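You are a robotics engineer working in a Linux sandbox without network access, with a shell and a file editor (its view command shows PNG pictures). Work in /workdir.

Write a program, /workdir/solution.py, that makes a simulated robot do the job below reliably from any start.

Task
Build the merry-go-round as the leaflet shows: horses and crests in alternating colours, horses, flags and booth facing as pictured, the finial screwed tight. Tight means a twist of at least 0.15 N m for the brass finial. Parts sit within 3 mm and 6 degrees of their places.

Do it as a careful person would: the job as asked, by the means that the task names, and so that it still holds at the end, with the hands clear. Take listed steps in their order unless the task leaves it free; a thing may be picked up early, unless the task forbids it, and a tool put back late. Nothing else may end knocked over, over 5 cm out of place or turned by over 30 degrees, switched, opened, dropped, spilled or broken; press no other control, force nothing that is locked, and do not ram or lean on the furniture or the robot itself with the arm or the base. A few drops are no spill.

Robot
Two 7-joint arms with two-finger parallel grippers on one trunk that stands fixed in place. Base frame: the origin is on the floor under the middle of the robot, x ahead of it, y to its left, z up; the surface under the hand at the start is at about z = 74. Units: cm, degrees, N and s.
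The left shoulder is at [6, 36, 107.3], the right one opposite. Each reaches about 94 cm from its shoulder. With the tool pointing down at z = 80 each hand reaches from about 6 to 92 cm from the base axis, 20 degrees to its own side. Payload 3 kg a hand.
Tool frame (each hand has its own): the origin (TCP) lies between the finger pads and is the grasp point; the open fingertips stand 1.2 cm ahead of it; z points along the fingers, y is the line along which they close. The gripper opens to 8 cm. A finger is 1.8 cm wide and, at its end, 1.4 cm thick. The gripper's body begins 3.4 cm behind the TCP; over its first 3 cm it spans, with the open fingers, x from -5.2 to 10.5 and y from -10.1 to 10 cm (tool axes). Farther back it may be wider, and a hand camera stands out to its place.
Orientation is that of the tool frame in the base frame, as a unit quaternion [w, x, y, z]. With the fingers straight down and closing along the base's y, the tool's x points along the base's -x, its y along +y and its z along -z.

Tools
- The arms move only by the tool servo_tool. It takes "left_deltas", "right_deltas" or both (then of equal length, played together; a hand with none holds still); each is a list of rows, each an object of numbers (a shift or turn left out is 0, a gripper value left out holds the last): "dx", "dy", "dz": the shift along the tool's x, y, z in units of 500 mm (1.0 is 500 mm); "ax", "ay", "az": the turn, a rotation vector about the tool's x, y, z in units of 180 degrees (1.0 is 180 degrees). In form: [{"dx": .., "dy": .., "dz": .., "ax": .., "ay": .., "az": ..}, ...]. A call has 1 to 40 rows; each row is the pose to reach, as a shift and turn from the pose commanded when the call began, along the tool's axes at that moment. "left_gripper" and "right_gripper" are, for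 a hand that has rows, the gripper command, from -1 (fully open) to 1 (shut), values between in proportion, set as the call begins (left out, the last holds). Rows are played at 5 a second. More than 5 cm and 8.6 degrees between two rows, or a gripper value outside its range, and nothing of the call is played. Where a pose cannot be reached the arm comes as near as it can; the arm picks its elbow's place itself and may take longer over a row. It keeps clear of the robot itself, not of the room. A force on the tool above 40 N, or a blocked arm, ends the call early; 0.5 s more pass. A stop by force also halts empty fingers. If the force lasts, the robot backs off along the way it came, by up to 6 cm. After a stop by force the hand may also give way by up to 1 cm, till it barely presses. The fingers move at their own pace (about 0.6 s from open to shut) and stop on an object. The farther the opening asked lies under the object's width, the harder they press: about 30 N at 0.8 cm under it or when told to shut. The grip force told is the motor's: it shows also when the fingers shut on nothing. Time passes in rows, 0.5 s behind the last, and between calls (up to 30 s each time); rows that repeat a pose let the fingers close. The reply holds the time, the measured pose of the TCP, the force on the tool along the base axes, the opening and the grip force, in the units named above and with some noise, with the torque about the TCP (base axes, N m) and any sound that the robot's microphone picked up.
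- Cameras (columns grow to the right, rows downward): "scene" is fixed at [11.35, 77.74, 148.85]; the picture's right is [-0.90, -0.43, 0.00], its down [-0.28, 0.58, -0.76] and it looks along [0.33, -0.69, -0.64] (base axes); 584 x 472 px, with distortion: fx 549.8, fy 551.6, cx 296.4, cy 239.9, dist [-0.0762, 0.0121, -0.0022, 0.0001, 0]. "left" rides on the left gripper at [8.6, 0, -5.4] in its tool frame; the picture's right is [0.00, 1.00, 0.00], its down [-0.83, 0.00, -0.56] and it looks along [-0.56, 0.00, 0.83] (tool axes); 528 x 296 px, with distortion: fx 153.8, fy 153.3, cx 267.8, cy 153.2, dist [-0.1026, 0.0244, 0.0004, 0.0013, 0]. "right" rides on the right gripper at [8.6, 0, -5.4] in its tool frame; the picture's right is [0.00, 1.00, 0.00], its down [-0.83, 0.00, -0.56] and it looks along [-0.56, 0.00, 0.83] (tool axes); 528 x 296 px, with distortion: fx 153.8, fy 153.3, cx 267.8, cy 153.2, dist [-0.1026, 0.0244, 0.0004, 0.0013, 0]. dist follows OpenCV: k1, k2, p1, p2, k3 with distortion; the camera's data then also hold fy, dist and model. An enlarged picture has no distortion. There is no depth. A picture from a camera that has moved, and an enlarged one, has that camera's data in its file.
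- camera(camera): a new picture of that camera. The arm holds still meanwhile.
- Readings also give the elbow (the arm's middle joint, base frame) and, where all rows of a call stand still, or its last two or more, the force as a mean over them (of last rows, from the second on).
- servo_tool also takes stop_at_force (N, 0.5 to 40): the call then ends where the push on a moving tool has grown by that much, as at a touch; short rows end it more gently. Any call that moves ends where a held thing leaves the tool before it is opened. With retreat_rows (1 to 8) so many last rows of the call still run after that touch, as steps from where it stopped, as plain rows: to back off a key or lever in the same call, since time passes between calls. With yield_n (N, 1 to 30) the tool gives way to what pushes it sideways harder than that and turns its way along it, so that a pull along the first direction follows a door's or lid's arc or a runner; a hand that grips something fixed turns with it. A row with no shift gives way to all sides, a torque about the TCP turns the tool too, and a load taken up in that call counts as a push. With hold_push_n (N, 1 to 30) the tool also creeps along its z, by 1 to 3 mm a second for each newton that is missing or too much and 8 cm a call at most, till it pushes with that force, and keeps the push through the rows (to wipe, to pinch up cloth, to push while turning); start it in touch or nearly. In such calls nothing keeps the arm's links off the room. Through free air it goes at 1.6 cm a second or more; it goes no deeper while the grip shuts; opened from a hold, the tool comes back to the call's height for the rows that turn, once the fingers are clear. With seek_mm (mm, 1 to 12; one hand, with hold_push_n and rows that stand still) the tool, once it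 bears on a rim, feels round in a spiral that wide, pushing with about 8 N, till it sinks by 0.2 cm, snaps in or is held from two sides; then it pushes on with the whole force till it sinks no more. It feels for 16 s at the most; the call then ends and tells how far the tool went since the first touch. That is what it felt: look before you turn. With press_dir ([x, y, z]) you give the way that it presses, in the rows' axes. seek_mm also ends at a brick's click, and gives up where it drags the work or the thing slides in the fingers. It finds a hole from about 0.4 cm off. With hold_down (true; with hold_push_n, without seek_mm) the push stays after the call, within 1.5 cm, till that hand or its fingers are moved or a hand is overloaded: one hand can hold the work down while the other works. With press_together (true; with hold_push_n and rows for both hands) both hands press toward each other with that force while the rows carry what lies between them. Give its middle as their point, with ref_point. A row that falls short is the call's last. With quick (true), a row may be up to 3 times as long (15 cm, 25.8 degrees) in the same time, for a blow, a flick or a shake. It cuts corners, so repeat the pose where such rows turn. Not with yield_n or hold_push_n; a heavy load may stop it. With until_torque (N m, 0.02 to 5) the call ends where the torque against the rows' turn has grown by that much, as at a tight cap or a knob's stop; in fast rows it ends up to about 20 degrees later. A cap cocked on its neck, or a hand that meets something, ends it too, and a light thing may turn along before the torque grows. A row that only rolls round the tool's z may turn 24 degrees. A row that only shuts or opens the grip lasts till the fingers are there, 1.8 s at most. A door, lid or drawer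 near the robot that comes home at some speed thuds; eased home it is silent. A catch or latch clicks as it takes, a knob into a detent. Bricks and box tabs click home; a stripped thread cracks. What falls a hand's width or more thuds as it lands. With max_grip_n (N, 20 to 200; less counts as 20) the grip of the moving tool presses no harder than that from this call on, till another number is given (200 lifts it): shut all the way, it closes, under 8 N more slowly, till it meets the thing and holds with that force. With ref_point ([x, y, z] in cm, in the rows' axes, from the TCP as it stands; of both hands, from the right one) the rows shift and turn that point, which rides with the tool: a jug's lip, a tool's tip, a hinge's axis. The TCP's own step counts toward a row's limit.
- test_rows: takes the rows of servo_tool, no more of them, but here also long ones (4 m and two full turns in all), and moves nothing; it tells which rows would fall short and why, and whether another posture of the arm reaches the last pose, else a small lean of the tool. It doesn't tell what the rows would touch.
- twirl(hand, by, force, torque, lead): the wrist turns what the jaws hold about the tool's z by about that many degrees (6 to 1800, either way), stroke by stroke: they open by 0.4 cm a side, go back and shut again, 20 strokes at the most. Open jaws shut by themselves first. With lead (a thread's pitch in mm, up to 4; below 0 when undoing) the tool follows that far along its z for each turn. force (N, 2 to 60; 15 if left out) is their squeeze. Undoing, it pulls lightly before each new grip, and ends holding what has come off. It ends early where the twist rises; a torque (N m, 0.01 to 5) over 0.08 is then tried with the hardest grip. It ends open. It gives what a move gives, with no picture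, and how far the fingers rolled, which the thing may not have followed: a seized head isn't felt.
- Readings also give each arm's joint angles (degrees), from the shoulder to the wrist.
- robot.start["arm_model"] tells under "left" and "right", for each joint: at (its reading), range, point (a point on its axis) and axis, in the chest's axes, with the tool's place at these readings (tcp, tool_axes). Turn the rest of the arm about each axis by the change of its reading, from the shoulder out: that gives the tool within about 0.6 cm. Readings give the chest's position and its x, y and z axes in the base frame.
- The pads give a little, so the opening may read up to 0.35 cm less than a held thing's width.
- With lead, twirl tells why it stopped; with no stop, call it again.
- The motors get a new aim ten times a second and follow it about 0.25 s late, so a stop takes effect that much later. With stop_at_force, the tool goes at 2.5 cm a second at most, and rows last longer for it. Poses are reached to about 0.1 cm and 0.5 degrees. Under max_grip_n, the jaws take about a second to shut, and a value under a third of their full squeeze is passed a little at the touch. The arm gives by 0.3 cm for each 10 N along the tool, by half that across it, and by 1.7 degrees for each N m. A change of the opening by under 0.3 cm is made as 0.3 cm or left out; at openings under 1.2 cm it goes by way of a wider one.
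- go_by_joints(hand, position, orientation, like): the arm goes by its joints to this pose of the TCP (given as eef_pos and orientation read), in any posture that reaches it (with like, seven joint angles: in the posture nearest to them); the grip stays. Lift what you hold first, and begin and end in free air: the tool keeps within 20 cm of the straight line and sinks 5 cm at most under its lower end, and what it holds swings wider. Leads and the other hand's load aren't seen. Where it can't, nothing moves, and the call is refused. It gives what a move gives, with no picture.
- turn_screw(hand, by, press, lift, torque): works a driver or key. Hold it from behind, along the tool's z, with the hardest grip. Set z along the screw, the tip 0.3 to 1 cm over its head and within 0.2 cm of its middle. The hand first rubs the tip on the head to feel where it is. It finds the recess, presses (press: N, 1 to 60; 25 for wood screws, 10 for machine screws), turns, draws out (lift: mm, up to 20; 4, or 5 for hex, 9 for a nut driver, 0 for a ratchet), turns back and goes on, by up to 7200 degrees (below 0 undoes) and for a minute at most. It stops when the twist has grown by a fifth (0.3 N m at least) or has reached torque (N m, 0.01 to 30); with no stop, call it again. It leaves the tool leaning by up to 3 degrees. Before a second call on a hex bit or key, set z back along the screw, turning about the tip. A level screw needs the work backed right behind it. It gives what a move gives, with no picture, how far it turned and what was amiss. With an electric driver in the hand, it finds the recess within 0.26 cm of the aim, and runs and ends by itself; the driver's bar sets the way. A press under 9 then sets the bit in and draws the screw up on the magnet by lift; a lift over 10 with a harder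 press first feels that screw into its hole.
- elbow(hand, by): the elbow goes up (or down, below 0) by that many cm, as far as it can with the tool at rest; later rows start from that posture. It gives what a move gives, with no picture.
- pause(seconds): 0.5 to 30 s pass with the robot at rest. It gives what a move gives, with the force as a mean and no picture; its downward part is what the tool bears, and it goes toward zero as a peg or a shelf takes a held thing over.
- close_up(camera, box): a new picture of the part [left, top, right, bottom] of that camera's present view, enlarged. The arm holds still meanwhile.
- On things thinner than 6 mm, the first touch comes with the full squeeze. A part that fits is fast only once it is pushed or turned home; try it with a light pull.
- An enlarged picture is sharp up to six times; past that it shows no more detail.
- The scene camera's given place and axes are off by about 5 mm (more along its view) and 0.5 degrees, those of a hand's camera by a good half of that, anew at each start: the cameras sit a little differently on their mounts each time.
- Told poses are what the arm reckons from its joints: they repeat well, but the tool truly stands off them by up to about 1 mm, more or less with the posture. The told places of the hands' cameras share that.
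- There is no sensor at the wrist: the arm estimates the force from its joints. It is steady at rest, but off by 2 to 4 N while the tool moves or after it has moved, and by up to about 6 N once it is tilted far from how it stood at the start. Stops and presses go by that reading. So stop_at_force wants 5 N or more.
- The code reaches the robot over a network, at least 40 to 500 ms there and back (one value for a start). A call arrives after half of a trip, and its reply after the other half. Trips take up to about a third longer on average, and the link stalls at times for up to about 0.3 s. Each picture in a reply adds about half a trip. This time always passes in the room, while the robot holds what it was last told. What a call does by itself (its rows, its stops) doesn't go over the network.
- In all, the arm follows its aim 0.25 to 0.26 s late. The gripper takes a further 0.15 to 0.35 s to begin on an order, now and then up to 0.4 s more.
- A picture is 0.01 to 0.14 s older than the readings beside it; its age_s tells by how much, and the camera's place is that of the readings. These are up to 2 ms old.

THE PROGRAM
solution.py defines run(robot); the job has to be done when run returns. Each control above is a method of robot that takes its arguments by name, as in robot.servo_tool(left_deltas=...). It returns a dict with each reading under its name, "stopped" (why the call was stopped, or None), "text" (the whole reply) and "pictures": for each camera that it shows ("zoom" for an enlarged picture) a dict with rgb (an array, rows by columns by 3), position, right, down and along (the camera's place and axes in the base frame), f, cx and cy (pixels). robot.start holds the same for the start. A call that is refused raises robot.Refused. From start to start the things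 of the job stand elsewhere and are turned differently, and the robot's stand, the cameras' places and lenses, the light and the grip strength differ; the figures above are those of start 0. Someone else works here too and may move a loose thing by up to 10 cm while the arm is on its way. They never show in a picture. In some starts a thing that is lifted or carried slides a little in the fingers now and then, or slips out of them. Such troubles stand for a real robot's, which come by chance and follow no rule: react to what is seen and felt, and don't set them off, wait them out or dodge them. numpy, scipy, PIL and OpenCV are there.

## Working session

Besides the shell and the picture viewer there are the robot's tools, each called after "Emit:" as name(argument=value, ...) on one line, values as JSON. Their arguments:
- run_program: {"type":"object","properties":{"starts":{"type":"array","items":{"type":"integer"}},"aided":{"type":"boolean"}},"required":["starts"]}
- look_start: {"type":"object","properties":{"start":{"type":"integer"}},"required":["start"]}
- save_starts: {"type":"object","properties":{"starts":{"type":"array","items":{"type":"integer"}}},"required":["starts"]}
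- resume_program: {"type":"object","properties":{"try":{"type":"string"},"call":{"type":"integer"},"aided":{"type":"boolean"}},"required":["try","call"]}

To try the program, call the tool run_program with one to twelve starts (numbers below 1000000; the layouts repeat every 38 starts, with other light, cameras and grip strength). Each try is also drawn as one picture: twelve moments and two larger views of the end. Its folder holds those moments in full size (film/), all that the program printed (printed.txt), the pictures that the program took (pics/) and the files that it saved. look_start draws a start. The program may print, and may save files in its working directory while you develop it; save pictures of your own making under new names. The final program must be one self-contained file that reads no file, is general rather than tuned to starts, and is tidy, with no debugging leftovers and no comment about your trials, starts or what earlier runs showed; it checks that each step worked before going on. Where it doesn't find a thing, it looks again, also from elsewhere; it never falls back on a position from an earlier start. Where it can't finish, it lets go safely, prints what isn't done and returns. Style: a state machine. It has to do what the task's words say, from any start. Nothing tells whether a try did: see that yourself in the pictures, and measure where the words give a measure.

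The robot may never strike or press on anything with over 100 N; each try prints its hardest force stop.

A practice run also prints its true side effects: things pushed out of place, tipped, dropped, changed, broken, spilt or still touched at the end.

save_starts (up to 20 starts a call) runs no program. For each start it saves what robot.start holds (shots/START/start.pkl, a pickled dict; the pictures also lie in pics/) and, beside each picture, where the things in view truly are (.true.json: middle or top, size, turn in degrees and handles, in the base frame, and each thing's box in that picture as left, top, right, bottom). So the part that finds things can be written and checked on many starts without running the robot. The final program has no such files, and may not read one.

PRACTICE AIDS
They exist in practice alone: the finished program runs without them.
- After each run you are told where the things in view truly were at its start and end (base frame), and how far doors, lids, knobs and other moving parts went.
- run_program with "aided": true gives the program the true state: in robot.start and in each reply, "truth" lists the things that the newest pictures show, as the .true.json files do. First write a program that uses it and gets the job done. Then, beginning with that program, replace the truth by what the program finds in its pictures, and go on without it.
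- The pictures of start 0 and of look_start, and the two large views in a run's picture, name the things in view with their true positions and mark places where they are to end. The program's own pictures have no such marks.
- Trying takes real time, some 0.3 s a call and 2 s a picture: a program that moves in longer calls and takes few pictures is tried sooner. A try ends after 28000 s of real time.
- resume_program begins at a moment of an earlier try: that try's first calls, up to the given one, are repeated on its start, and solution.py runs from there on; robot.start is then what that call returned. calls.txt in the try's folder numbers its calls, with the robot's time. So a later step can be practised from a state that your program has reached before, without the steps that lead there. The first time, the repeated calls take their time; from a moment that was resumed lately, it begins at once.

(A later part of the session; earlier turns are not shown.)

```bash
cd /workdir; cat src/30_arm.py src/40_world.py
```

```text
# ---------------------------------------------------------------- arms

SIDE = {"left": 1, "right": -1}
MOUNT = shift(8.6, 0, -5.5) @ turn(y=-34.2) @ turn(z=90)
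ROW_UNITS = np.array([50.0, 50.0, 50.0, 180.0, 180.0, 180.0])


def finger_boxes(gap):
    """Rounded boxes in the tool's frame, as (pose, half sizes, radius)."""
    pieces = ((0.9, 0.0, 1.42, -0.8, 1.29, 0.45), (1.05, 0.65, 2.15, -2.0, -0.5, 0.2),
              (1.05, 0.5, 2.75, -3.6, -1.8, 0.2))
    return [(shift(0, side * (gap + y0 + y1) / 2, (z0 + z1) / 2), (x, (y1 - y0) / 2, (z1 - z0) / 2), radius)
            for side in (1, -1) for x, y0, y1, z0, z1, radius in pieces]


PALM = [(shift(z=-5.5), (2.3, 10.2, 2.1), 0.5), (shift(z=-8.25), (3.1, 10.2, 2.25), 0.5),
        (shift(-4.0, 0, -6.2), (1.2, 1.6, 1.8), 0.1)]
BRACKETS = [(shift(9.2, 0, -6.55) @ turn(y=-34.2), (1.15, 1.15, 2.15), 0.1),
            (shift(5.4, 0, -8.3) @ turn(y=-21), (3.0, 0.9, 0.9), 0.1),
            (shift(z=-17), (4.6, 4.6, 7.2), 2.0), (shift(0, 4.5, -13.5), (3.0, 4.5, 2.5), 1.0)]


def box_shape(boxes):
    return joined(prism(centred(2 * x, 2 * y), -z, z).at(pose) for pose, (x, y, z), _ in boxes)


@lru_cache
def hand_triangles(gap):
    return box_shape(finger_boxes(gap) + PALM).triangles


def pad_shape(gap):
    """The finger pads, whose edges show where the camera sits on the hand."""
    arc = ring(0.5, 12)[:4] + (0.4, 0.79)
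    pad = prism(np.array(mirrored([(0.9, -0.44), *arc])), -gap / 2 - 0.925, -gap / 2 - 0.012, crease=0)
    seam = line([(0.45, gap / 2 + 0.925), (-0.79, gap / 2 + 0.925)], 0.9, closed=False)
    pad = pad.at(turn(x=90)) + seam.at(turn(y=90))
    shanks = box_shape([box for box in finger_boxes(gap) if box[0][2, 3] < 0])
    return pad + pad.at(np.diag([1.0, -1.0, 1.0, 1.0])) + Shape(shanks.triangles)


def between(start, end, step, angle, long_way=False):
    """Poses from one to another, easing in and out, no farther apart than a step and an angle."""
    qz, qw = Rotation.from_matrix(end[:3, :3] @ start[:3, :3].T).as_quat()[2:]
    yaw = wrap(np.degrees(2 * np.arctan2(qz, qw)))
    lean = untwist(turn(z=-yaw) @ end @ inv(start))[3:]
    if long_way:
        yaw -= np.copysign(360, yaw)
    travel = end[:3, 3] - start[:3, 3]
    count = int(np.ceil(max(norm(travel) / step, (abs(yaw) + norm(lean)) / angle, 1)))
    speeds = np.r_[0.4, np.ones(count - 1), 0.6] if count > 1 else np.ones(1)
    poses = []
    for share in np.cumsum(speeds) / speeds.sum():
        pose = turn(z=share * yaw) @ turn(*(share * lean)) @ start
        pose[:3, 3] = start[:3, 3] + share * travel
        poses.append(pose)
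    return poses


class Chain:
    """An arm's joints, to tell beforehand where it can go."""

    def __init__(self, model, chest):
        self.at, self.range = np.array(model["at"]), np.array(model["range"])
        self.points, self.axes = np.array(model["point"]), unit(np.array(model["axis"]))
        self.rest = shift(*model["tcp"])
        self.rest[:3, :3] = Rotation.from_matrix(np.array(model["tool_axes"]).T).as_matrix()
        self.chest = chest

    def forward(self, joints):
        """The tool's pose, and a point on each joint's axis with that axis."""
        frame, points, axes = self.chest, [], []
        for point, axis, angle in zip(self.points, self.axes, joints - self.at):
            points.append(carry(frame, point))
            axes.append(frame[:3, :3] @ axis)
            step = turn(*(axis * angle))
            step[:3, 3] = point - step[:3, :3] @ point
            frame = frame @ step
        return frame @ self.rest, np.array(points), np.array(axes)

    def follow(self, pose, joints):
        """The joint angles for a pose that the least motion leads to, or None."""
        low, high = self.range.T
        for _ in range(12):
            tool, points, axes = self.forward(joints)
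            error = np.r_[(pose[:3, 3] - tool[:3, 3]) / 30, np.radians(untwist(pose @ inv(tool))[3:])]
            if norm(error) < 0.005:
                return joints
            jacobian = np.c_[np.cross(axes, tool[:3, 3] - points) / 30, axes].T
            for _ in range(2):
                change = np.degrees(jacobian.T @ np.linalg.solve(jacobian @ jacobian.T + 1e-3 * np.eye(6), error))
                jacobian[:, ((joints <= low) & (change < 0)) | ((joints >= high) & (change > 0))] = 0
            joints = np.clip(joints + np.clip(change, -15, 15), low, high)
        return None

    def strain(self, joints):
        """Grows from zero as joints near their limits or the arm stretches out."""
        slack = np.minimum(joints - self.range[:, 0], self.range[:, 1] - joints)
        slack[3] = min(2 * slack[3], (joints[3] - 30) / 2)
        return float((np.maximum(1 - slack / 20, 0) ** 2).sum())

    def trace(self, poses, joints):
        """The joint angles at each pose of a path, or None if the arm cannot follow it."""
        postures = []
        for pose in poses:
            joints = self.follow(pose, joints)
            if joints is None:
                return None
            postures.append(joints)
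        return postures


class Arm:
    """One arm with its gripper and camera."""

    def __init__(self, robot, name, readings):
        self.robot, self.name, self.readings = robot, name, readings
        chest = shift(*readings["chest position"])
        chest[:3, :3] = np.array(readings["chest axes"]).T
        self.chain = Chain(robot.start["arm_model"][name], chest)
        self.lens = robot.start["pictures"][name]
        self.mount, self.cast = MOUNT, (0.0, 0.0)
        self.aim = self.pose

    def read(self, key):
        return np.array(self.readings[f"{self.name}_{key}"], float)

    @property
    def pose(self):
        pose = shift(*self.read("eef_pos"))
        pose[:3, :3] = Rotation.from_quat(np.roll(self.read("orientation"), -1)).as_matrix()
        return pose

    @property
    def joints(self):
        return self.read("joint angles")

    @property
    def gap(self):
        return float(self.read("finger_gap"))

    def call(self, control, **arguments):
        reply = getattr(self.robot, control)(**arguments)
        self.readings.update(reply)
        return reply

    def act(self, control, **arguments):
        """Calls a control that moves the arm in its own way."""
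        reply = self.call(control, hand=self.name, **arguments)
        self.aim = self.pose
        return reply

    def play(self, poses, gap=None, **options):
        """Sends poses as rows, which count from the last aim; tells why it stopped early, if it did."""
        while poses:
            steps = [untwist(inv(self.aim) @ pose) for pose in poses[:40]]
            count = next((i for i, step in enumerate(steps) if norm(step[3:]) > 165), len(steps))
            options[f"{self.name}_deltas"] = [
                dict(zip(("dx", "dy", "dz", "ax", "ay", "az"), (step / ROW_UNITS).tolist())) for step in steps[:count]]
            if gap is not None:
                options[f"{self.name}_gripper"] = float(np.clip(1 - gap / 4, -1, 1))
            stopped = self.call("servo_tool", **options)["stopped"]
            aim, poses = poses[count - 1], poses[count:]
            self.aim = aim if not stopped and near(aim, self.pose, 0.12, 0.6) else self.pose
            if stopped or not near(aim, self.pose, 0.8, 4):
                return stopped or "fell short"
        return None

    def move(self, *stops, step=2.0, angle=6.0, **options):
        """Goes straight from stop to stop and comes to rest."""
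        poses = [self.aim]
        for stop in stops:
            poses += between(poses[-1], stop, step, angle)
        return self.play(poses[1:] + poses[-1:], **options)

    def set_gap(self, gap, **options):
        return self.play([self.aim] * 3, gap=gap, **options)

    def view_of(self, picture):
        """The camera's axes are told more finely than the tool's."""
        tool = self.pose
        axes = np.c_[picture["right"], picture["down"], picture["along"]]
        tool[:3, :3] = Rotation.from_matrix(axes @ MOUNT[:3, :3].T).as_matrix()
        return View(picture, tool, self.mount, self.gap, self.cast)

    def look(self):
        return self.view_of(self.call("camera", camera=self.name)["pictures"][self.name])

    def look_closely(self, points, margin=1.15):
        """An enlarged picture that holds these points of the base frame."""
        wide = View(self.lens, self.pose, self.mount, self.gap)
        pixels = np.clip(wide.project(np.reshape(points, (-1, 3))), 0, wide.size)
        low, high = pixels.min(0), pixels.max(0)
        half = wide.size / 2 * np.clip(margin * ((high - low) / wide.size).max(), 1 / 6, 0.8)
        middle = np.clip((low + high) / 2, half, wide.size - half)
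        box = np.round(np.r_[middle - half, middle + half]).astype(int).tolist()
        return self.view_of(self.call("close_up", camera=self.name, box=box)["pictures"]["zoom"])


# ---------------------------------------------------------------- what stands where

# By how much a pose may be off, as shifts and turns in the base axes.
ROUGH = (0.6, 0.6, 0.15, 1.5, 1.5, 8)
CLOSE = (0.2, 0.2, 0.1, 0.5, 0.5, 2)


@dataclass(eq=False)
class Thing:
    """A thing that has been seen. Its carrier, if any, is an arm or another thing."""
    kind: Kind
    local: np.ndarray
    carrier: object = None

    @property
    def pose(self):
        return self.local if self.carrier is None else self.carrier.pose @ self.local

    @pose.setter
    def pose(self, pose):
        self.local = pose if self.carrier is None else inv(self.carrier.pose) @ pose

    @property
    def middle(self):
        return carry(self.pose, self.kind.shape.middle)

    @property
    def skin(self):
        return carry(self.pose, self.kind.shape.skin)

    def pass_to(self, carrier):
        pose, self.carrier = self.pose, carrier
        self.pose = pose

    @property
    def root(self):
        return self.carrier.root if isinstance(self.carrier, Thing) else self

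    def rides_on(self, carrier):
        return self is carrier or self.carrier is carrier or (
            isinstance(self.carrier, Thing) and self.carrier.rides_on(carrier))


class World:
    """The table and all that has been seen on it."""

    def __init__(self, table):
        self.table = table
        self.things = []
        self.clutter = np.zeros((0, 3))

    def add(self, kind, pose):
        self.things.append(Thing(kind, pose))
        return self.things[-1]

    def all_of(self, *kinds):
        return [thing for thing in self.things if thing.kind in kinds]

    def level(self, points):
        """The height of the table or the mat under each point."""
        flat = np.array(points, float)[..., :2]
        heights = np.full(flat.shape[:-1], self.table)
        for mat in self.all_of(MAT):
            inside = np.abs((flat - mat.pose[:2, 3]) @ mat.pose[:2, :2]).max(-1) < MAT_SIDE / 2
            heights = np.where(inside, self.table + MAT_HEIGHT, heights)
        return heights

    def cover(self, view, middle, radius, without=()):
        """The triangles that may stand between a camera and a ball."""
        eye = view.camera[:3, 3]
        ray, triangles = middle - eye, [carry(view.tool, hand_triangles(view.gap))] if view.gap is not None else []
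        for thing in self.things:
            pose = view.tool @ thing.local if isinstance(thing.carrier, Arm) else thing.pose
            offset = carry(pose, thing.kind.shape.middle) - eye
            in_line = norm(np.clip(offset @ ray / (ray @ ray), 0, 1) * ray - offset) < thing.kind.shape.radius + radius
            if in_line and thing.kind is not MAT and thing not in without:
                triangles.append(carry(pose, thing.kind.shape.triangles))
        return np.concatenate([np.zeros((0, 3, 3)), *triangles])

    def sightings(self, shape, pose, views, without=()):
        """The views that may show a shape, each with what may hide it."""
        middle = carry(pose, shape.middle)
        return [(shape, view, self.cover(view, middle, shape.radius + 1, without)) for view in views
                if view.frames(middle, -0.7 * shape.radius * view.scale(middle))]

    def measure(self, shape, pose, views, spread, without=(), **options):
        return fit(self.sightings(shape, pose, views, without), pose, spread, **options)

    def group(self, thing):
        return [other for other in self.things if other.rides_on(thing)]

    def locate(self, thing, views, spread, poses=None, **options):
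        """Measures a thing together with all that rides on it, and keeps the pose if it is credible."""
        group = self.group(thing)
        shape = joined(other.kind.shape.at(inv(thing.pose) @ other.pose) for other in group)
        found = best(self.measure(shape, pose, views, spread, group, **options) for pose in poses or [thing.pose])
        if found.is_fair:
            thing.pose = found.pose
        return found

    def recognise(self, kind, pose, views, without=()):
        """The kind of this form whose paint is seen at a pose; the given one where that is unclear."""
        def evidence(other):
            found = self.measure(other.shape, pose, views, [0.01] * 6, without, tries=0)
            return found.paint * found.dabs + 2 * (other is kind)

        return max(family_of(kind), key=evidence)

    def paint_peaks(self, kind, rest, views, centre, reach):
        """The places round a centre where a kind's paints show and stand out, with their scores."""
        shape = kind.shape
        step = max(shape.radius / 12, 0.25)
        rim, half = int(1.2 * shape.radius / step) + 6, int(reach / step)
        axis = step * np.arange(-half - rim, half + rim + 1)
        places = (grid(axis, axis) + centre[:2]).reshape(len(axis), len(axis), 2)
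        ground = self.level(places)
        paints = sorted(set(shape.paints) & {PAINT[name] for name in kind.marks})

        @lru_cache(None)
        def layer(paint, height):
            points = np.dstack([places, ground + height * step])
            total, weight = 0.0, 0.5
            for view in views:
                seen = view.frames(points) * view.scale(centre)
                total += seen * view.feature(view.level(centre, 0.7 * step), view.project(points), 2 + paint)
                weight += seen
            return total / weight

        def share(paint, points):
            cells = np.rint(points / step).astype(int) + (rim, rim, 0)
            return np.mean([layer(paint, z)[x:x + 2 * half + 1, y:y + 2 * half + 1] for x, y, z in cells], axis=0)

        def score(yaw):
            marks = carry(turn(z=yaw) @ rest, shape.dabs)
            return np.exp(np.mean([np.log(share(paint, marks[shape.paints == paint]) + 0.1) for paint in paints], 0))

        scores = np.max([score(yaw) for yaw in range(0, 360, 15)], axis=0) - 0.1
        around = np.c_[ring(1.2 * shape.radius + 1, 12), np.full(12, carry(rest, shape.middle)[2])]
        scores *= 1 - min((share(paint, around) for paint in paints), key=np.mean)
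        peaks = (scores >= maximum_filter(scores, 9)) & (scores > 0.15)
        return list(zip(scores[peaks], places[rim:-rim, rim:-rim][peaks]))

    def settle(self, kind, rest, place, views):
        """The best fit of a thing that rests near a place, turned any way."""
        shape, base = kind.shape, shift(*place, float(self.level(place)))
        sightings = self.sightings(shape, base @ rest, views)
        if not sightings:
            return Fit()
        slack = max(shape.radius / 10, 0.35)
        spread = np.array([slack, slack, 0.2, 2.0, 2.0, 8]) / np.repeat([1, max(shape.radius / 8, 1)], 3)
        steps = RANDOM.normal(size=(300, 6)) * spread * (1, 1, 0, 0, 0, 1)
        trials = []
        for yaw in np.arange(0, kind.period if tilt_of(rest) < 1 else 360, 2.5 * spread[5]):
            problem = posing(sightings, base @ turn(z=yaw) @ rest, spread)
            values, score = problem.best_step(np.zeros(6), steps, slack / 2)
            trials.append((score, problem.poses_for(values)[0]))
        trials.sort(key=lambda trial: -trial[0])
        spread *= 0.5, 0.5, 1, 1, 1, 0.5
        found = best(fit(sightings, pose, spread, tries=1) for _, pose in trials[:3])
        if found.edges < 0.35:
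            return found
        middle = shift(*carry(found.pose, shape.middle))
        poses = [middle @ turn(z=180) @ inv(middle) @ found.pose, *kind.mistakable(found.pose)]
        return best([found, *(fit(sightings, pose, spread, tries=1) for pose in poses)])

    def is_taken(self, place):
        return any(np.linalg.norm(thing.skin[:, :2] - place[:2], axis=1).min() < 0.6
                   for thing in self.things if thing.kind.grips and not isinstance(thing.carrier, Arm))

    def gather(self, kinds, count, views, centre, reach):
        """Adds so many things of one form from round a centre, as far as they are seen."""
        added, doubtful = [], []

        def add(kind, found):
            if len(added) < count and not self.is_taken(carry(found.pose, kind.shape.middle)):
                added.append(self.add(self.recognise(kind, found.pose, views), found.pose))

        for rest in kinds[0].rests():
            peaks = [(score, place, kind) for kind in kinds if len(added) < count
                     for score, place in self.paint_peaks(kind, rest, views, centre, reach)]
            peaks.sort(key=lambda peak: -peak[0])
            free = (peak for peak in peaks if len(added) < count and not self.is_taken(peak[1]))
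            for _, place, kind in islice(free, 2 * (count - len(added)) + 3):
                found = self.settle(kind, rest, place, views)
                if found.is_sure:
                    add(kind, found)
                elif found.is_fair:
                    doubtful.append((kind, found))
        for kind, found in sorted(doubtful, key=lambda guess: -guess[1].merit):
            add(kind, found)
        for thing in added:
            if thing.kind.holder and tilt_of(thing.pose) < 10 and not self.holder_of(thing):
                self.add(thing.kind.holder, standing(*thing.pose[:3, 3], yaw_of(thing.pose)))
        return added

    def holder_of(self, thing):
        return next((holder for holder in self.all_of(thing.kind.holder)
                     if norm(holder.pose[:3, 3] - thing.pose[:3, 3]) < 1), None)

    def find_clutter(self, views, centre):
        """Takes for an obstacle what stands beside the mat and is brightly coloured in every view."""
        axis, heights = np.arange(-36, 36.1, 1.5), np.arange(1, 17, 1.5)
        places = grid(axis, axis) + centre[:2]
        known = cKDTree(np.concatenate([thing.skin[:, :2] for thing in self.things]))
        places = places[known.query(places)[0] > 2]
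        points = np.array([np.c_[places, np.full(len(places), self.table + z)] for z in heights])
        framed = np.array([view.frames(points) for view in views])
        plain = np.array([sum(view.feature(1, view.project(points), 2 + PAINT[name]) for name in ("wood", "grey"))
                          for view in views])
        solid = (framed.sum(0) >= 3) & ((framed * plain).max(0) < 0.6)
        self.clutter = np.concatenate([self.clutter, points[np.logical_and.accumulate(solid)]])


def find_cast(views, plinth):
    """By how much a camera's hues are off, from the plinth's paints."""
    offsets, usual = [], np.array([samples[0] for samples in PAINTS.values()])
    for view in views:
        sight = Sight(PLINTH.shape, plinth.pose, view, np.zeros((0, 3, 3)))
        columns, rows = np.rint(view.project(sight.dabs)).astype(int).T
        offsets.extend(hues(view.rgb[rows, columns]) - usual[sight.paints])
    return np.median(offsets, axis=0)


def find_mount(world, plinth, views, pad_view):
    """Fits where a camera sits on its hand, together with the plinth's pose. Changes the views."""
    pads = [(pad_shape(pad_view.gap), pad_view, np.zeros((0, 3, 3)))]
    seen = fit(pads, pad_view.tool, (0.3, 0.3, 0.3, 0.1, 0.1, 0.1), tries=4).pose
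    mount = inv(seen) @ pad_view.camera
    for view in (*views, pad_view):
        view.mount = mount
    sightings = world.sightings(PLINTH.shape, plinth.pose, views, [plinth])
    start = fit(sightings, plinth.pose, (0.5, 0.5, 0.4, 0.1, 0.1, 1.5)).pose

    def poses_for(values):
        poses = [start @ twist(values[:6])] * len(views) + [pad_view.tool]
        return [view.camera @ inv(twist(values[6:])) @ inv(view.camera) @ pose
                for view, pose in zip((*views, pad_view), poses)]

    spread = (0.3, 0.3, 0.3, 0.05, 0.05, 1, 0.15, 0.15, 0.15, 0.4, 0.4, 0.4)
    found = Problem(sightings + pads, poses_for, spread).adjust(np.zeros(12), (6, 4, 2.5, 2))
    found.pose = start @ twist(found.values[:6])
    return mount @ twist(found.values[6:]), found
```

```bash
cd /workdir; cat src/50_plan.py
```

```text
# ---------------------------------------------------------------- planning

class Room:
    """Tells how far a hand, its wrist and its load keep from the things round them."""

    FAR = 3.0

    def __init__(self, world, without=()):
        things = [thing for thing in world.things if thing.kind is not MAT and thing not in without]
        clouds = [(thing.skin, 0.6 if thing.kind is LEAFLET else 0.0) for thing in things] + [(world.clutter, 0.7)]
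        self.points = np.concatenate([cloud for cloud, _ in clouds])
        self.padding = np.concatenate([np.full(len(cloud), padding) for cloud, padding in clouds])
        self.tree, self.level = cKDTree(self.points), world.level

    def of_balls(self, middles, radius):
        distance, index = self.tree.query(middles, distance_upper_bound=radius + self.FAR)
        gaps = distance - np.r_[self.padding, 0][index]
        return min(gaps.min(), (middles[:, 2] - self.level(middles)).min()) - radius

    def of_hand(self, tool, gap):
        local = carry(inv(tool), self.points)
        close = (np.abs(local - (3, 0, -11)) < np.add((9, 10.5, 13), self.FAR)).all(1)
        local, padding, least = local[close], self.padding[close], self.FAR
        for pose, half, radius in finger_boxes(gap) + PALM + BRACKETS:
            core = np.subtract(half, radius)
            outside = np.abs((local - pose[:3, 3]) @ pose[:3, :3]) - core
            gaps = np.linalg.norm(np.maximum(outside, 0), axis=1) + np.minimum(outside.max(1), 0) - padding
            corners = carry(tool @ pose, CORNERS * core)
            least = min(least, gaps.min(initial=np.inf) - radius, (corners[:, 2] - self.level(corners)).min() - radius)
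        return least

    def of_wrist(self, chain, joints):
        points = chain.forward(joints)[1]
        return self.of_balls(points[4] + np.outer((0, 0.2, 0.4), points[3] - points[4]), 6.5)

    def of_load(self, shape, pose):
        return self.of_balls(carry(pose, shape.skin), 0.0)


CORNERS = grid((-1, 1), (-1, 1), (-1, 1))


def drawn_back(tool, by):
    return tool @ shift(z=-by)


@dataclass
class Path:
    """Poses of the tool with the arm's joints at each."""
    poses: list
    postures: list
    strain: float = 0.0

    def on_to(self, chain, *stops):
        """This path continued through stops, turning whichever way round suits the wrist; or None."""
        path = self
        for stop in stops:
            if near(path.poses[-1], stop, 0.01, 0.05):
                continue
            options = []
            for long_way in (False, True):
                leg = between(path.poses[-1], stop, 3.5, 7.5, long_way)
                postures = chain.trace(leg, path.postures[-1])
                if postures:
                    strain = chain.strain(postures[-1]) + 0.2 * long_way
                    options.append(Path(path.poses + leg, path.postures + postures, max(path.strain, strain)))
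                    if strain < 0.2:
                        break
            if not options:
                return None
            path = min(options, key=lambda option: option.strain)
        return path


def find_route(world, arm, goal, gap, load=None):
    """The lowest way to a pose that keeps clear of everything."""
    room = Room(world, [load])

    def clearance(tool):
        spare = room.of_hand(tool, gap)
        return spare if load is None else min(spare, room.of_load(load.kind.shape, tool @ load.local))

    ends = [(tool, clearance(tool)) for tool in (arm.aim, goal)]

    def is_clear(tool, joints):
        wanted = min(1.5, *(spare - 0.2 + 0.05 * apart(tool, end)[0] for end, spare in ends))
        return clearance(tool) >= wanted and room.of_wrist(arm.chain, joints) > 0

    for lift, back, inward in sorted(product((0, 2, 4, 7, 11, 16, 22), (0, 6), (0, 10)), key=sum):
        first, last = drawn_back(arm.aim, back), drawn_back(goal, back)
        height = max(first[2, 3], last[2, 3]) + lift
        high = [shift(-inward, 0, height - tool[2, 3]) @ tool for tool in (first, last)]
        path = Path([arm.aim], [arm.joints]).on_to(arm.chain, first, *high, last, goal)
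        if path and all(map(is_clear, path.poses[1:], path.postures[1:])):
            return path.poses[1:] + [goal]
    return None


def viewpoint(point, distance, yaw, lean=0.0):
    """The tool's pose for its camera to look at a point from a distance."""
    camera = pointing_down(0, 0, 0, yaw, lean) @ MOUNT
    return shift(*(point - camera[:3, 3] - distance * camera[:3, 2])) @ camera @ inv(MOUNT)


def ball(middle, radius):
    return middle + radius * np.r_[np.eye(3), -np.eye(3)]


@dataclass(eq=False)
class Seat:
    """A place for a kind of part: on the part in another seat, or else in the base frame."""
    kind: Kind
    local: np.ndarray
    base: "Seat" = None
    thing: Thing = None
    entry: float = None
    attempts: int = 0

    def __post_init__(self):
        self.entry = self.kind.entry if self.entry is None else self.entry

    @property
    def pose(self):
        return self.local if self.base is None else self.base.thing.pose @ self.local


def leaflet_seats(plinth):
    """The seats in the order of the leaflet's steps."""
    platform, column = Seat(PLATFORM, shift(z=2.2), plinth), Seat(COLUMN, shift(z=4.4), plinth)
    deck, canopy = Seat(DECK, shift(z=6.4), column), Seat(CANOPY, shift(z=6.9), column)
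    return [platform, *(Seat(HORSES[k % 2], local, platform) for k, local in enumerate(HORSE_SEATS)),
            column, deck, *(Seat(CRESTS[k % 2], local, deck) for k, local in enumerate(CREST_SEATS)),
            canopy, Seat(FINIAL, shift(z=3.5), canopy),
            Seat(BOOTH, BOOTH_SEAT, plinth), *(Seat(FLAG, local, plinth) for local in FLAG_SEATS)]


HOVER = 6.0
# Joint angles of the right arm at rest: with its elbow up, then swung outwards and inwards.
POSTURES = np.array([(-7, -15, -11, 143, -3, 52, -16), (59, -48, -71, 139, -49, 70, 18), (66, -64, -72, 137, -59, 82, 25),
                     (-94, -44, 69, 139, 45, 67, -52), (-101, -58, 72, 138, 56, 78, -60)], float)


def rest_pose(arm):
    return pointing_down(48, 50 * SIDE[arm.name], 102)


def rest_postures(arm):
    mirror = np.array([-SIDE[arm.name], 1] * 4)[:7]
    return [arm.chain.follow(rest_pose(arm), posture * mirror) for posture in POSTURES]


def is_wound_up(arm):
    return np.abs(arm.joints[[0, 2]]).max() > 80


@dataclass
class Move:
    """One way to bring a thing to a seat. Of the poses in which it looks alike, it is taken in one."""
    thing: Thing
    start: np.ndarray
    grip: Grip
    seat: Seat
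    cost: float
    arm: Arm = None
    posture: np.ndarray = None       # to be taken first, at rest

    @property
    def pick(self):
        return self.start @ self.grip.pose

    @property
    def place(self):
        return self.seat.pose @ self.grip.pose

    @property
    def wide(self):
        return min(self.grip.width + 2.0, 8.0)

    @property
    def ajar(self):
        return max(self.grip.width + 0.9, 1.5)


def is_workable(tool):
    """Whether the tool points downwards and closes level."""
    return tool[2, 2] < -0.4 and abs(tool[2, 1]) < 0.15


def turned_away(tool):
    """Grows from zero as the tool turns its camera from the robot's side."""
    return abs(wrap(yaw_of(tool) - 180)) / 400


class Planner:
    """Chooses the thing, the grip, the arm and its posture for a seat."""

    def __init__(self, world, arms, failed):
        self.world, self.arms, self.failed = world, arms, failed
        self.room_without = lru_cache(None)(lambda *things: Room(world, things))
        self.postures = lru_cache(None)(rest_postures)
        self.spares = {}

    def spare(self, room, tool, gap, lift=0.0):
        """The least room that the hand has at a pose, on its way back from there, and above it."""
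        key = room, gap, (tool + 1e-6).round(2).tobytes()
        if key not in self.spares:
            poses = [drawn_back(tool, by) for by in (0, 1, 2, 4, HOVER)]
            poses += [raised(tool, by) for by in np.arange(lift, 0.5, -1.5)]
            self.spares[key] = Room.FAR
            for pose in poses:
                if self.spares[key] > 0:
                    self.spares[key] = min(self.spares[key], room.of_hand(pose, gap))
        return self.spares[key]

    def options(self, things, seats, loose=False):
        """The moves that leave room for the hand, cheapest first, each with the cost of its tightness."""
        moves = []
        for thing in things:
            picks = [(start, grip, start @ grip.pose) for start in thing.kind.alike(thing.pose)
                     for grip in thing.kind.grips if (loose or not grip.loose) and is_workable(start @ grip.pose)]
            for (start, grip, pick), (seat, cost) in product(picks, seats):
                place = seat.pose @ grip.pose
                if is_workable(place):
                    looks_outwards = seat.base and seat.local[:2, 3] @ (seat.local @ grip.pose)[:2, 0] < -1
                    cost += grip.cost + turned_away(pick) + turned_away(place) + 0.6 * bool(looks_outwards)
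                    cost += 0.01 * (pick[0, 3] + norm(pick[:3, 3] - place[:3, 3]))
                    moves.append(Move(thing, start, grip, seat, cost))
        for move in sorted(moves, key=lambda move: move.cost):
            spare = self.spare(self.room_without(), move.pick, move.wide)
            if spare > 0.15:
                room = self.room_without(move.thing)
                spare = min(spare, self.spare(room, move.place, move.ajar, move.seat.entry + 2.5))
            if spare > 0.15:
                yield move, 1.5 * max(0.8 - spare, 0)

    def strain(self, move, chain, path):
        """How hard a move is on an arm that begins with a path; infinite if it cannot make it."""
        strain = 0.0
        for tool, room in ((move.pick, self.room_without()), (move.place, self.room_without(move.thing))):
            path = path.on_to(chain, raised(tool, 10), drawn_back(tool, HOVER), tool)
            if path is None or room.of_wrist(chain, path.postures[-1]) < 0.5:
                return np.inf
            strain += chain.strain(path.postures[-1])
            path = path.on_to(chain, raised(tool, 10))
            if path is None:
                return np.inf
        return strain + path.strain

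    def beginnings(self, move):
        """The arms and postures that may begin a move, as (cost, arm, posture)."""
        for arm in self.arms:
            if not any(other is arm and near(pick, move.pick, 1, 4) for other, pick in self.failed):
                across = 0.04 * max(-SIDE[arm.name] * (move.pick[1, 3] + move.place[1, 3]), 0)
                yield across + 0.5 * is_wound_up(arm), arm, None
                for number, posture in enumerate(self.postures(arm)):
                    yield across + 0.4 + 0.1 * number, arm, posture

    def choose(self, things, seats, loose=False):
        chosen, least = None, np.inf
        for move, tightness in islice(self.options(things, seats, loose), 30):
            if move.cost > least - 0.15:
                break
            for cost, arm, posture in sorted(self.beginnings(move), key=lambda beginning: beginning[0]):
                cost += move.cost + tightness
                if cost < least - 0.15:
                    path = Path([arm.aim], [arm.joints]) if posture is None else Path([rest_pose(arm)], [posture])
                    cost += self.strain(move, arm.chain, path)
                    if cost < least:
                        chosen, least = replace(move, arm=arm, posture=posture, cost=cost), cost
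        return chosen

    def resting_places(self, thing, goal):
        """Where a thing may be put down to be gripped anew, each with the cost of going on from there."""
        world, kind = self.world, thing.kind

        def onward(pose):
            options = self.options([Thing(kind, pose)], [(goal, 0.0)])
            return next((move.cost + tightness for move, tightness in options), 6.0)

        if kind.holder:
            taken = [world.holder_of(other) for other in world.all_of(*family_of(kind))]
            seats = [Seat(kind, local, Seat(holder.kind, holder.pose, thing=holder))
                     for holder in world.all_of(kind.holder) if holder not in taken
                     for local in holder.kind.alike(np.eye(4))]
            return [(seat, onward(seat.pose)) for seat in seats]
        room, steps = self.room_without(thing), np.arange(-9, 9.1, 3)
        places = np.concatenate([carry(mat.pose, grid(steps, steps, [MAT_HEIGHT])) for mat in world.all_of(MAT)])
        free = np.minimum(room.tree.query(places + (0, 0, 3))[0], 12)
        awkward = 0.1 * np.linalg.norm(places - thing.middle, axis=1) + 0.5 * np.maximum(52 - places[:, 0], 0)
        lies, seats = tilt_of(thing.pose) > 45, []
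        for place, yaw in product(places[np.argsort(awkward - free)[:2]], range(0, 360, 30)):
            upright = standing(*place, yaw)
            cost = onward(upright)
            poses = [(upright, cost)]
            if lies:
                poses += [(upright @ turn(*tilt, 0), cost + 0.5) for tilt in ring(10, 4)]
                poses += [(upright @ shift(*-thing.middle) @ thing.pose, 9.0)]
            seats += [(Seat(kind, raised(pose, place[2] - kind.shape.lowest(pose)), entry=0.0), cost)
                      for pose, cost in poses]
        return seats

    def facing_places(self, plinth):
        """Where the plinth may stand, near where it is, with its front to the robot."""
        room, seats = self.room_without(plinth), []
        for offset in grid((-2, 0, 2), (-2, 0, 2), (0,)):
            pose = standing(*(plinth.middle + offset), -90) @ shift(*-PLINTH.shape.middle)
            skin = carry(pose, PLINTH.shape.skin)
            spare = room.tree.query(skin)[0].min()
            if spare > 0.7 and np.all(self.world.level(skin) == self.world.table):
                seats.append((Seat(PLINTH, pose), 0.2 * norm(offset) + 0.3 * max(3 - spare, 0)))
        return seats

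    def move_to(self, seat, things):
        """A move straight to the seat, or else one that stands a thing up better."""
        move = self.choose(things, [(seat, 0.0)])
        for thing in things:
            move = move or self.choose([thing], self.resting_places(thing, seat), loose=True)
        return move
```

```bash
cd /workdir; cat src/60_job.py; cat dev/tail.py
```

```text
# ---------------------------------------------------------------- the job

class State(Enum):
    FIND_PLINTH = auto()
    CALIBRATE = auto()
    SURVEY = auto()
    PLAN = auto()
    SEARCH = auto()
    APPROACH = auto()
    GRASP = auto()
    CARRY = auto()
    ALIGN = auto()
    INSERT = auto()
    SCREW = auto()
    RELEASE = auto()
    CHECK = auto()
    STRAIGHTEN = auto()
    INSPECT = auto()
    FINISH = auto()
    DONE = auto()


# By how much a held part may be off, in the tool's axes: as it was gripped, and after it has slid.
GRIPPED = (0.08, 0.03, 0.08, 0.5, 1.0, 1.0)
SLID = (0.4, 0.05, 0.4, 1.0, 8.0, 2.0)
# The play of a part in its seat.
SEATED = (0.05, 0.05, 0.05, 0.5, 0.5, 2.0)
LET_GO = (0.15, 0.15, 0.15, 4.0, 2.5, 3.0)
MOST_ATTEMPTS = 8


class Job:
    def __init__(self, robot):
        self.robot, readings = robot, dict(robot.start)
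        self.arms = {name: Arm(robot, name, readings) for name in SIDE}
        self.world = World(74.0)
        self.plinth = Seat(PLINTH, np.eye(4), entry=0.0)
        self.seats = leaflet_seats(self.plinth)
        self.move = None
        self.last_seen = {}
        self.misses = 0
        self.failed = []

    def run(self, state=State.FIND_PLINTH):
        while state is not State.DONE:
            state = getattr(self, state.name.lower())()

    # ---- getting about

    def load_of(self, arm):
        return next((thing for thing in self.world.things if thing.carrier is arm), None)

    def travel(self, arm, goal, gap=None):
        """Takes a hand to a pose by a clear route, with the other arm out of the way."""
        for other in self.arms.values():
            if other is not arm:
                self.park(other)
        return self.fly(arm, goal, gap)

    def fly(self, arm, goal, gap=None):
        route = find_route(self.world, arm, goal, max(arm.gap, gap or 0), self.load_of(arm))
        return route is not None and not arm.play(route, gap)

    def park(self, arm, posture=None):
        """Takes an arm to its rest, and there into a given posture or out of a wound-up one."""
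        pose = rest_pose(arm)
        if not near(arm.aim, pose, 1, 5) and not self.fly(arm, pose):
            return False
        if posture is not None or is_wound_up(arm):
            posture = rest_postures(arm)[0] if posture is None else posture
            arm.act("go_by_joints", position=pose[:3, 3].tolist(), orientation=[0, 0, 1, 0], like=posture.tolist())
        return True

    def look_round(self, arm, centre, reach, stands):
        """Pictures of the table round a centre, from stands given as (distance, yaw, lean)."""
        views = []
        for distance, yaw, lean in stands:
            if self.travel(arm, viewpoint(centre, distance, yaw * SIDE[arm.name], lean), 8.0):
                views += [arm.look_closely(centre + grid((-reach, reach), (-reach, reach), (0,)), 1.0), arm.look()]
        return views

    def arm_for(self, point):
        return self.arms["left" if point[1] > self.plinth.thing.middle[1] else "right"]

    # ---- finding things

    def find_plinth(self):
        pictures, ahead = self.robot.start["pictures"], np.array([60, 0, self.world.table])
        views = [scene_view(pictures["scene"])] + [arm.view_of(pictures[name]) for name, arm in self.arms.items()]
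        found = self.world.gather([PLINTH], 1, views, ahead, 35)
        for arm in self.arms.values():
            if not found:
                views = self.look_round(arm, ahead, 22, [(48, 30, 0), (48, -20, 0)])
                found = self.world.gather([PLINTH], 1, views, ahead, 35)
        if not found:
            return State.FINISH
        self.plinth.thing = found[0]
        self.world.add(LEAFLET, standing(*(found[0].middle[:2] + (17, 0)), self.world.table, -90))
        return State.CALIBRATE

    def calibrate(self):
        """Finds, by the plinth and the finger pads, how each camera sits and how it tints colours."""
        world, plinth = self.world, self.plinth.thing
        return State.SURVEY

    def survey(self):
        world, plinth, seen = self.world, self.plinth.thing, {}
        for name, arm in self.arms.items():
            views = []
            for yaw in np.array([55, -10, -85]) * SIDE[name]:
                if self.travel(arm, viewpoint(plinth.middle, 24, yaw), 5.0):
                    views.append(arm.look_closely(plinth.skin, 1.1))
            pads = arm.look_closely(carry(arm.pose, pad_shape(arm.gap).ends))
            arm.mount, found = find_mount(world, plinth, views, pads)
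            plinth.pose = standing(*found.pose[:3, 3], yaw_of(found.pose))
            arm.cast, world.table = find_cast(views, plinth), found.pose[2, 3]
            centre = shift(-1, 30 * SIDE[name]) @ np.r_[plinth.middle[:2], world.table, 1]
            seen[name] = centre[:3], self.look_round(arm, centre[:3], 16, [(38, -50, 10), (40, 0, 14), (38, 50, 10), (30, 0, -12)])
        leaflet = world.all_of(LEAFLET)[0]
        world.locate(leaflet, [view for _, views in seen.values() for view in views[1::2]],
                     (3, 5, 0.2, 0.3, 0.3, 7), [shift(2) @ leaflet.pose], tries=6)
        for name, (centre, views) in seen.items():
            for kinds, count in KIT[name]:
                world.gather(kinds, count, views, centre, 12 if MAT in kinds else 25)
                self.last_seen.update({kind: centre for kind in kinds})
            world.find_clutter(views, centre)
        return State.PLAN

    def search(self):
        return State.FINISH

    def lose(self, thing):
        self.last_seen[thing.kind] = thing.middle
        self.world.things.remove(thing)
        return State.PLAN

    # ---- bringing a part to its seat

    def plan(self):
        planner, plinth = Planner(self.world, self.arms.values(), self.failed), self.plinth.thing
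        seat = next((seat for seat in self.seats if seat.thing is None), None)
        if seat is None:
            return State.INSPECT
        if seat is self.seats[0] and abs(wrap(yaw_of(plinth.pose) + 90)) > 15 and self.plinth.attempts < 3:
            self.plinth.attempts += 1
            self.move = planner.choose([plinth], planner.facing_places(plinth))
            if self.move:
                return State.APPROACH
        seat.attempts += 1
        if seat.attempts > MOST_ATTEMPTS:
            return State.FINISH
        things = [thing for thing in self.world.all_of(seat.kind) if thing.carrier is None]
        self.move = planner.move_to(seat, things)
        return State.APPROACH if self.move else State.SEARCH

    def approach(self):
        """Hovers over the part and makes sure of what and where it is."""
        move, world = self.move, self.world
        arm, thing = move.arm, move.thing
        thing.pose = move.start
        if move.posture is not None:
            self.park(arm, move.posture)
        if not self.travel(arm, drawn_back(move.pick, HOVER), move.wide):
            self.failed.append((arm, move.pick))
            return State.PLAN
        views = [arm.look_closely(thing.skin, 1.3)]
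        if not world.locate(thing, views, ROUGH, thing.kind.mistakable(thing.pose)).is_fair:
            return self.lose(thing)
        thing.kind = world.recognise(thing.kind, thing.pose, views, [thing])
        if thing.kind is not move.seat.kind or not near(move.start, thing.pose, 0.5, 6):
            return State.PLAN
        move.start = thing.pose
        return State.GRASP

    def grasp(self):
        move, world = self.move, self.world
        arm, thing, pick = move.arm, move.thing, move.pick
        stopped = arm.move(drawn_back(pick, 3), pick, step=0.5, stop_at_force=8)
        if not stopped and world.locate(thing, [arm.look_closely(thing.skin)], CLOSE).is_fair:
            holder = world.holder_of(thing)
            if holder and tilt_of(thing.pose) < 3:
                holder.pose = standing(*thing.pose[:3, 3], yaw_of(thing.pose))
            arm.set_gap(0.0)
            if abs(arm.gap - move.grip.width + 0.12) < 0.3:
                slip = untwist(inv(move.grip.pose) @ inv(thing.pose) @ arm.pose) * (1, 0, 1, 0, 1, 0)
                thing.carrier, thing.local = arm, inv(move.grip.pose @ twist(slip))
                return State.CARRY
            arm.set_gap(move.wide)
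        arm.move(drawn_back(pick, HOVER), step=1.0)
        return State.PLAN

    def find_in_hand(self, views):
        """Measures the held part anew; tells whether it is still there."""
        arm, thing = self.move.arm, self.move.thing
        if arm.gap < self.move.grip.width - 0.35:
            return False
        local = thing.local
        for spread in (GRIPPED, SLID):
            thing.local = local
            found = self.world.locate(thing, views, spread, frame=views[-1].tool @ shift(z=0.4))
            if found.edges > 0.65:
                break
        return found.is_fair

    def over_seat(self, height):
        """The tool's pose that holds the part so high above its seat."""
        return raised(self.move.seat.pose, height) @ inv(self.move.thing.local)

    def carry(self):
        move, world = self.move, self.world
        arm, thing, seat = move.arm, move.thing, move.seat
        arm.move(raised(arm.aim, 1.2), step=0.3)
        arm.move(raised(arm.aim, 1.8), step=0.8)
        if not self.find_in_hand([arm.look_closely(thing.skin)]):
            return self.drop()
        if seat.base and thing.kind in (PLATFORM, DECK, CANOPY):
            views, above = [], self.over_seat(seat.entry + 6)
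            for side in sorted((-16, 16), key=lambda side: apart(above @ shift(y=side), arm.aim)):
                if self.travel(arm, above @ shift(-3, side)):
                    views.append(arm.look_closely(ball(seat.pose[:3, 3], 6), 1.0))
            self.find_base(views)
        self.travel(arm, self.over_seat(seat.entry + 2.5))
        self.misses = 0
        return State.ALIGN

    def drop(self):
        arm = self.move.arm
        arm.set_gap(self.move.ajar)
        return self.lose(self.move.thing)

    def find_base(self, views):
        """Measures the carousel or the holder as a whole, and then the part that bears the seat."""
        base = self.move.seat.base.thing
        root = base.root
        level = standing(*root.pose[:2, 3], self.world.level(root.middle), yaw_of(root.pose))
        if not self.world.locate(root, views, CLOSE, [level], frame=level).is_fair:
            return False
        if base is not root:
            self.world.locate(base, views, SEATED)
        return True

    def align(self):
        arm, thing, seat = self.move.arm, self.move.thing, self.move.seat
        for height in (seat.entry + 0.6, seat.entry + 0.3):
            views = [arm.look_closely(np.r_[thing.skin, ball(seat.pose[:3, 3], 4)], 1.0)]
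            if not self.find_in_hand(views):
                return self.drop()
            if seat.base and thing.kind not in (PLATFORM, DECK, CANOPY):
                self.find_base(views)
            arm.move(self.over_seat(height), step=0.5, angle=3, stop_at_force=8)
        return State.INSERT

    def insert(self):
        arm, thing, seat = self.move.arm, self.move.thing, self.move.seat
        arm.move(self.over_seat(-0.1), step=0.15, stop_at_force=8)
        if thing.kind is FINIAL and seat.base:
            return State.SCREW
        if thing.pose[2, 3] - seat.pose[2, 3] < 0.15:
            return State.RELEASE
        self.misses += 1
        arm.move(self.over_seat(seat.entry + 1.5), step=0.5)
        return State.ALIGN if self.misses < 3 else State.FINISH

    def screw(self):
        arm = self.move.arm
        reply = arm.act("twirl", by=1800, lead=1.0, torque=0.2)
        return State.RELEASE

    def release(self):
        arm, thing, seat = self.move.arm, self.move.thing, self.move.seat
        thing.pass_to(None)
        arm.set_gap(self.move.ajar)
        arm.move(drawn_back(arm.aim, 2), drawn_back(arm.aim, HOVER), step=1.0)
        return State.CHECK

    def check(self):
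        arm, thing, seat = self.move.arm, self.move.thing, self.move.seat
        views = [arm.look_closely(np.r_[thing.skin, ball(seat.pose[:3, 3], 4)], 1.1)]
        if not seat.base:
            thing.pose = seat.pose if tilt_of(seat.pose) > 45 else standing(*seat.pose[:3, 3], yaw_of(seat.pose))
            return State.PLAN if self.world.locate(thing, views, ROUGH).is_fair else self.lose(thing)
        self.find_base(views)
        if not self.world.locate(thing, views, LET_GO, [seat.pose], frame=seat.pose, tries=4).is_fair:
            return self.lose(thing)
        if seat not in self.seats:
            return State.PLAN
        if near(thing.pose, seat.pose, 0.2, 3.5):
            thing.pass_to(seat.base.thing)
            seat.thing = thing
        elif thing.kind.holder and near(thing.pose, seat.pose, 0.25, 12) and seat.attempts < MOST_ATTEMPTS:
            return State.STRAIGHTEN
        return State.PLAN

    def straighten(self):
        """Stands up a part that leans in its socket, by closing the fingers nearly on it."""
        move = self.move
        move.seat.attempts += 1
        move.arm.set_gap(move.wide)
        if not move.arm.move(drawn_back(move.place, 3), move.place, step=0.5, stop_at_force=8):
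            move.arm.set_gap(move.grip.width + 0.3)
            move.arm.set_gap(move.ajar)
        move.arm.move(drawn_back(move.place, HOVER), step=1.0)
        return State.CHECK

    # ---- the end

    def inspect(self):
        return State.FINISH

    def finish(self):
        for seat in self.seats:
            if seat.thing is None:
                print("not done:", seat.kind.name)
        return State.DONE


def scene_view(picture):
    camera = shift(*picture["position"])
    camera[:3, :3] = Rotation.from_matrix(np.c_[picture["right"], picture["down"], picture["along"]]).as_matrix()
    return View(picture, camera, np.eye(4), None)


def run(robot):
    Job(robot).run()


# ======================= development harness
import pickle, time, os, io, traceback
np.set_printoptions(precision=2,suppress=True,linewidth=200)
LOGF=open('log.txt','w',buffering=1)
def log(*a): print(*a,file=LOGF)
KINDS={k.name:k for k in [MAT,LEAFLET,HORSE_HOLDER,CREST_HOLDER,FLAG_HOLDER,PLINTH,PLATFORM,DECK,CANOPY,COLUMN,*HORSES,*CRESTS,FINIAL,BOOTH,FLAG]}
class Proxy:
    def __init__(s,robot): s.r=robot; s.n=0; s.start=robot.start; s.Refused=robot.Refused; s.truth=robot.start.get('truth')
    def __getattr__(s,name):
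        f=getattr(s.r,name)
        def g(**k):
            s.n+=1
            try: r=f(**k)
            except s.Refused as e:
                log('  #%d %s REFUSED %s'%(s.n,name,e)); raise
            if r.get('truth'): s.truth=r['truth']
            if name not in('camera','close_up'):
                h=k.get('hand') or ('left' if 'left_deltas' in k else 'right')
                log('  #%d %s %s rows %d t %.0f pos'%(s.n,name,h[0],len(k.get(h+'_deltas',[])),r.get('clock',0)),np.array(r[h+'_eef_pos']),'F',np.array(r[h+'_force']).round(1),'gap',r[h+'_finger_gap'],'J',np.array(r[h+'_joint angles']).round().astype(int),('STOP '+str(r['stopped'])) if r['stopped'] else '',' '.join(l for l in r['text'].split('\n') if not l.startswith(('left_','right_','clock','chest')))[:300] if (name!='servo_tool' or r['stopped'] or 'sound' in r['text']) else '')
            return r
        return g
class Pk(pickle.Pickler):
    def persistent_id(s,o):
        if isinstance(o,Kind): return ('k',o.name)
        if isinstance(o,Proxy): return ('r',0)
        if isinstance(o,State): return ('s',o.name)
        if isinstance(o,type) and globals().get(o.__name__) is o: return ('c',o.__name__)
def unpickle(path,robot):
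    class U(pickle.Unpickler):
        def persistent_load(s,p): return {'k':lambda:KINDS[p[1]],'r':lambda:robot,'s':lambda:State[p[1]],'c':lambda:globals()[p[1]]}[p[0]]()
    return U(open(path,'rb')).load()
NV=[0]; JOB=[None]
_view_of=Arm.view_of
def view_of(self,picture):
    v=_view_of(self,picture); v.n=self.robot.n if self.robot.n else -1-(self.name=='right')
    pic={k:picture[k] for k in ('f','fy','cx','cy','dist') if k in picture}
    with open('views.pkl','ab') as f: pickle.dump(dict(n=v.n,hand=self.name,pic=pic,png=cv2.imencode('.png',v.rgb)[1],tool=v.tool,gap=v.gap,mount=v.mount,cast=v.cast,joints=self.joints,truth=self.robot.truth),f)
    return v
Arm.view_of=view_of
TN={'plinth':'plinth','platform':'platform','horse':'horse','column':'column','deck':'deck','crest':'crest','finial':'finial','booth':'booth','flag':'flag','canopy':'canopy'}
def versus(thing):
    T=[t for t in (JOB[0].robot.truth or []) if thing.kind.name.split()[-1] in t['name']]
    if not T: return ''
    t=min(T,key=lambda t:norm(thing.middle-t['centre']))
    return 'TRUE err %s yaw %.1f tilt %s'%(thing.middle-t['centre'],wrap(yaw_of(thing.pose)-t['yaw'],thing.kind.period),t.get('tilt'))
_locate=World.locate
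def locate(self,thing,views,spread,poses=None,**o):
    before=thing.pose; t=time.process_time(); f=_locate(self,thing,views,spread,poses,**o)
    fr=o.get('frame'); fr=shift(*thing.middle) if fr is None else fr
    log('    fit %-11s v%s s%.2f e %.2f p %.2f n %4.0f%s'%(thing.kind.name,[v.n for v in views],spread[0],f.edges,f.paint,f.support,'' if f.is_fair else ' BAD'),'d',untwist(inv(fr)@f.pose@inv(before)@fr) if f.pose is not None else None,versus(thing),'%.1fs'%(time.process_time()-t))
    with open('fits.pkl','ab') as g: pickle.dump(dict(views=[v.n for v in views],kind=thing.kind.name,before=before,pose=f.pose,world=[(x.kind.name,x.pose,x.rides_on(thing)) for x in self.things]),g)
    return f
World.locate=locate
_gather=World.gather
def gather(self,kinds,count,views,centre,reach):
    t=time.process_time(); got=_gather(self,kinds,count,views,centre,reach)
    log('  gather',kinds[0].name,'%d/%d'%(len(got),count),'%.0fs'%(time.process_time()-t))
    for g in got: log('      ',g.kind.name,g.middle,'yaw %.0f tilt %.0f'%(yaw_of(g.pose),tilt_of(g.pose)),versus(g))
    return got
World.gather=gather
_find_route=find_route
def find_route(world,arm,goal,gap,load=None):
    r=_find_route(world,arm,goal,gap,load)
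    if r is None: log('  NO ROUTE',arm.name,goal[:3,3],'yaw %.0f tilt %.0f'%(wrap(yaw_of(goal)-180),180-tilt_of(goal)))
    return r
def run(robot):
    px=Proxy(robot); cfg=eval(open('/workdir/dev/cfg.txt').read())
    if cfg.get('resume'):
        job,state,px.n=unpickle(cfg['resume'],px)
        for arm in job.arms.values(): arm.readings.update(robot.start)
        for k,v in vars(Job(Proxy(type('R',(),dict(start={**job.arms['left'].readings,'pictures':{n:a.lens for n,a in job.arms.items()}},Refused=None))))).items(): job.__dict__.setdefault(k,v)
    else: job,state=Job(px),State.FIND_PLINTH
    JOB[0]=job; os.makedirs('st',exist_ok=True); t0=time.time()
    try:
        if cfg.get('hook'): exec(open(cfg['hook']).read(),globals()); state=hook(job,state)
        while state is not State.DONE:
            for arm in job.arms.values():
                for k in ('pictures','truth','text'): arm.readings.pop(k,None)
                arm.lens={**arm.lens,'rgb':np.broadcast_to(np.uint8(0),arm.lens['rgb'].shape)}
            if state in (State.PLAN,State.ALIGN,State.SCREW,State.SEARCH,State.INSPECT,State.CARRY):
                with open('st/%04d_%s.pkl'%(px.n,state.name),'wb') as f: Pk(f).dump((job,state,px.n))
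            if state.name==cfg.get('until') or sum(s.thing is not None for s in job.seats)>=cfg.get('seats',99): break
            m=job.move; t=time.process_time()
            log('%s call %d real %.0f'%(state.name,px.n,time.time()-t0),*(() if state is not State.APPROACH else (m.thing.kind.name,m.arm.name,'seat' if m.seat in job.seats else 'REST','at',m.thing.middle,'yaws %.0f %.0f leans %.0f %.0f cost %.2f %s'%(wrap(yaw_of(m.pick)-180),wrap(yaw_of(m.place)-180),180-tilt_of(m.pick),180-tilt_of(m.place),m.cost,m.posture))))
            state=getattr(job,state.name.lower())()
    except Exception:
        log(traceback.format_exc()); print('CRASH',traceback.format_exc()[-300:])
    print('seated',sum(s.thing is not None for s in job.seats),'attempts',[s.attempts for s in job.seats],'calls',px.n,'real %.0f cpu %.0f'%(time.time()-t0,time.process_time()))
```

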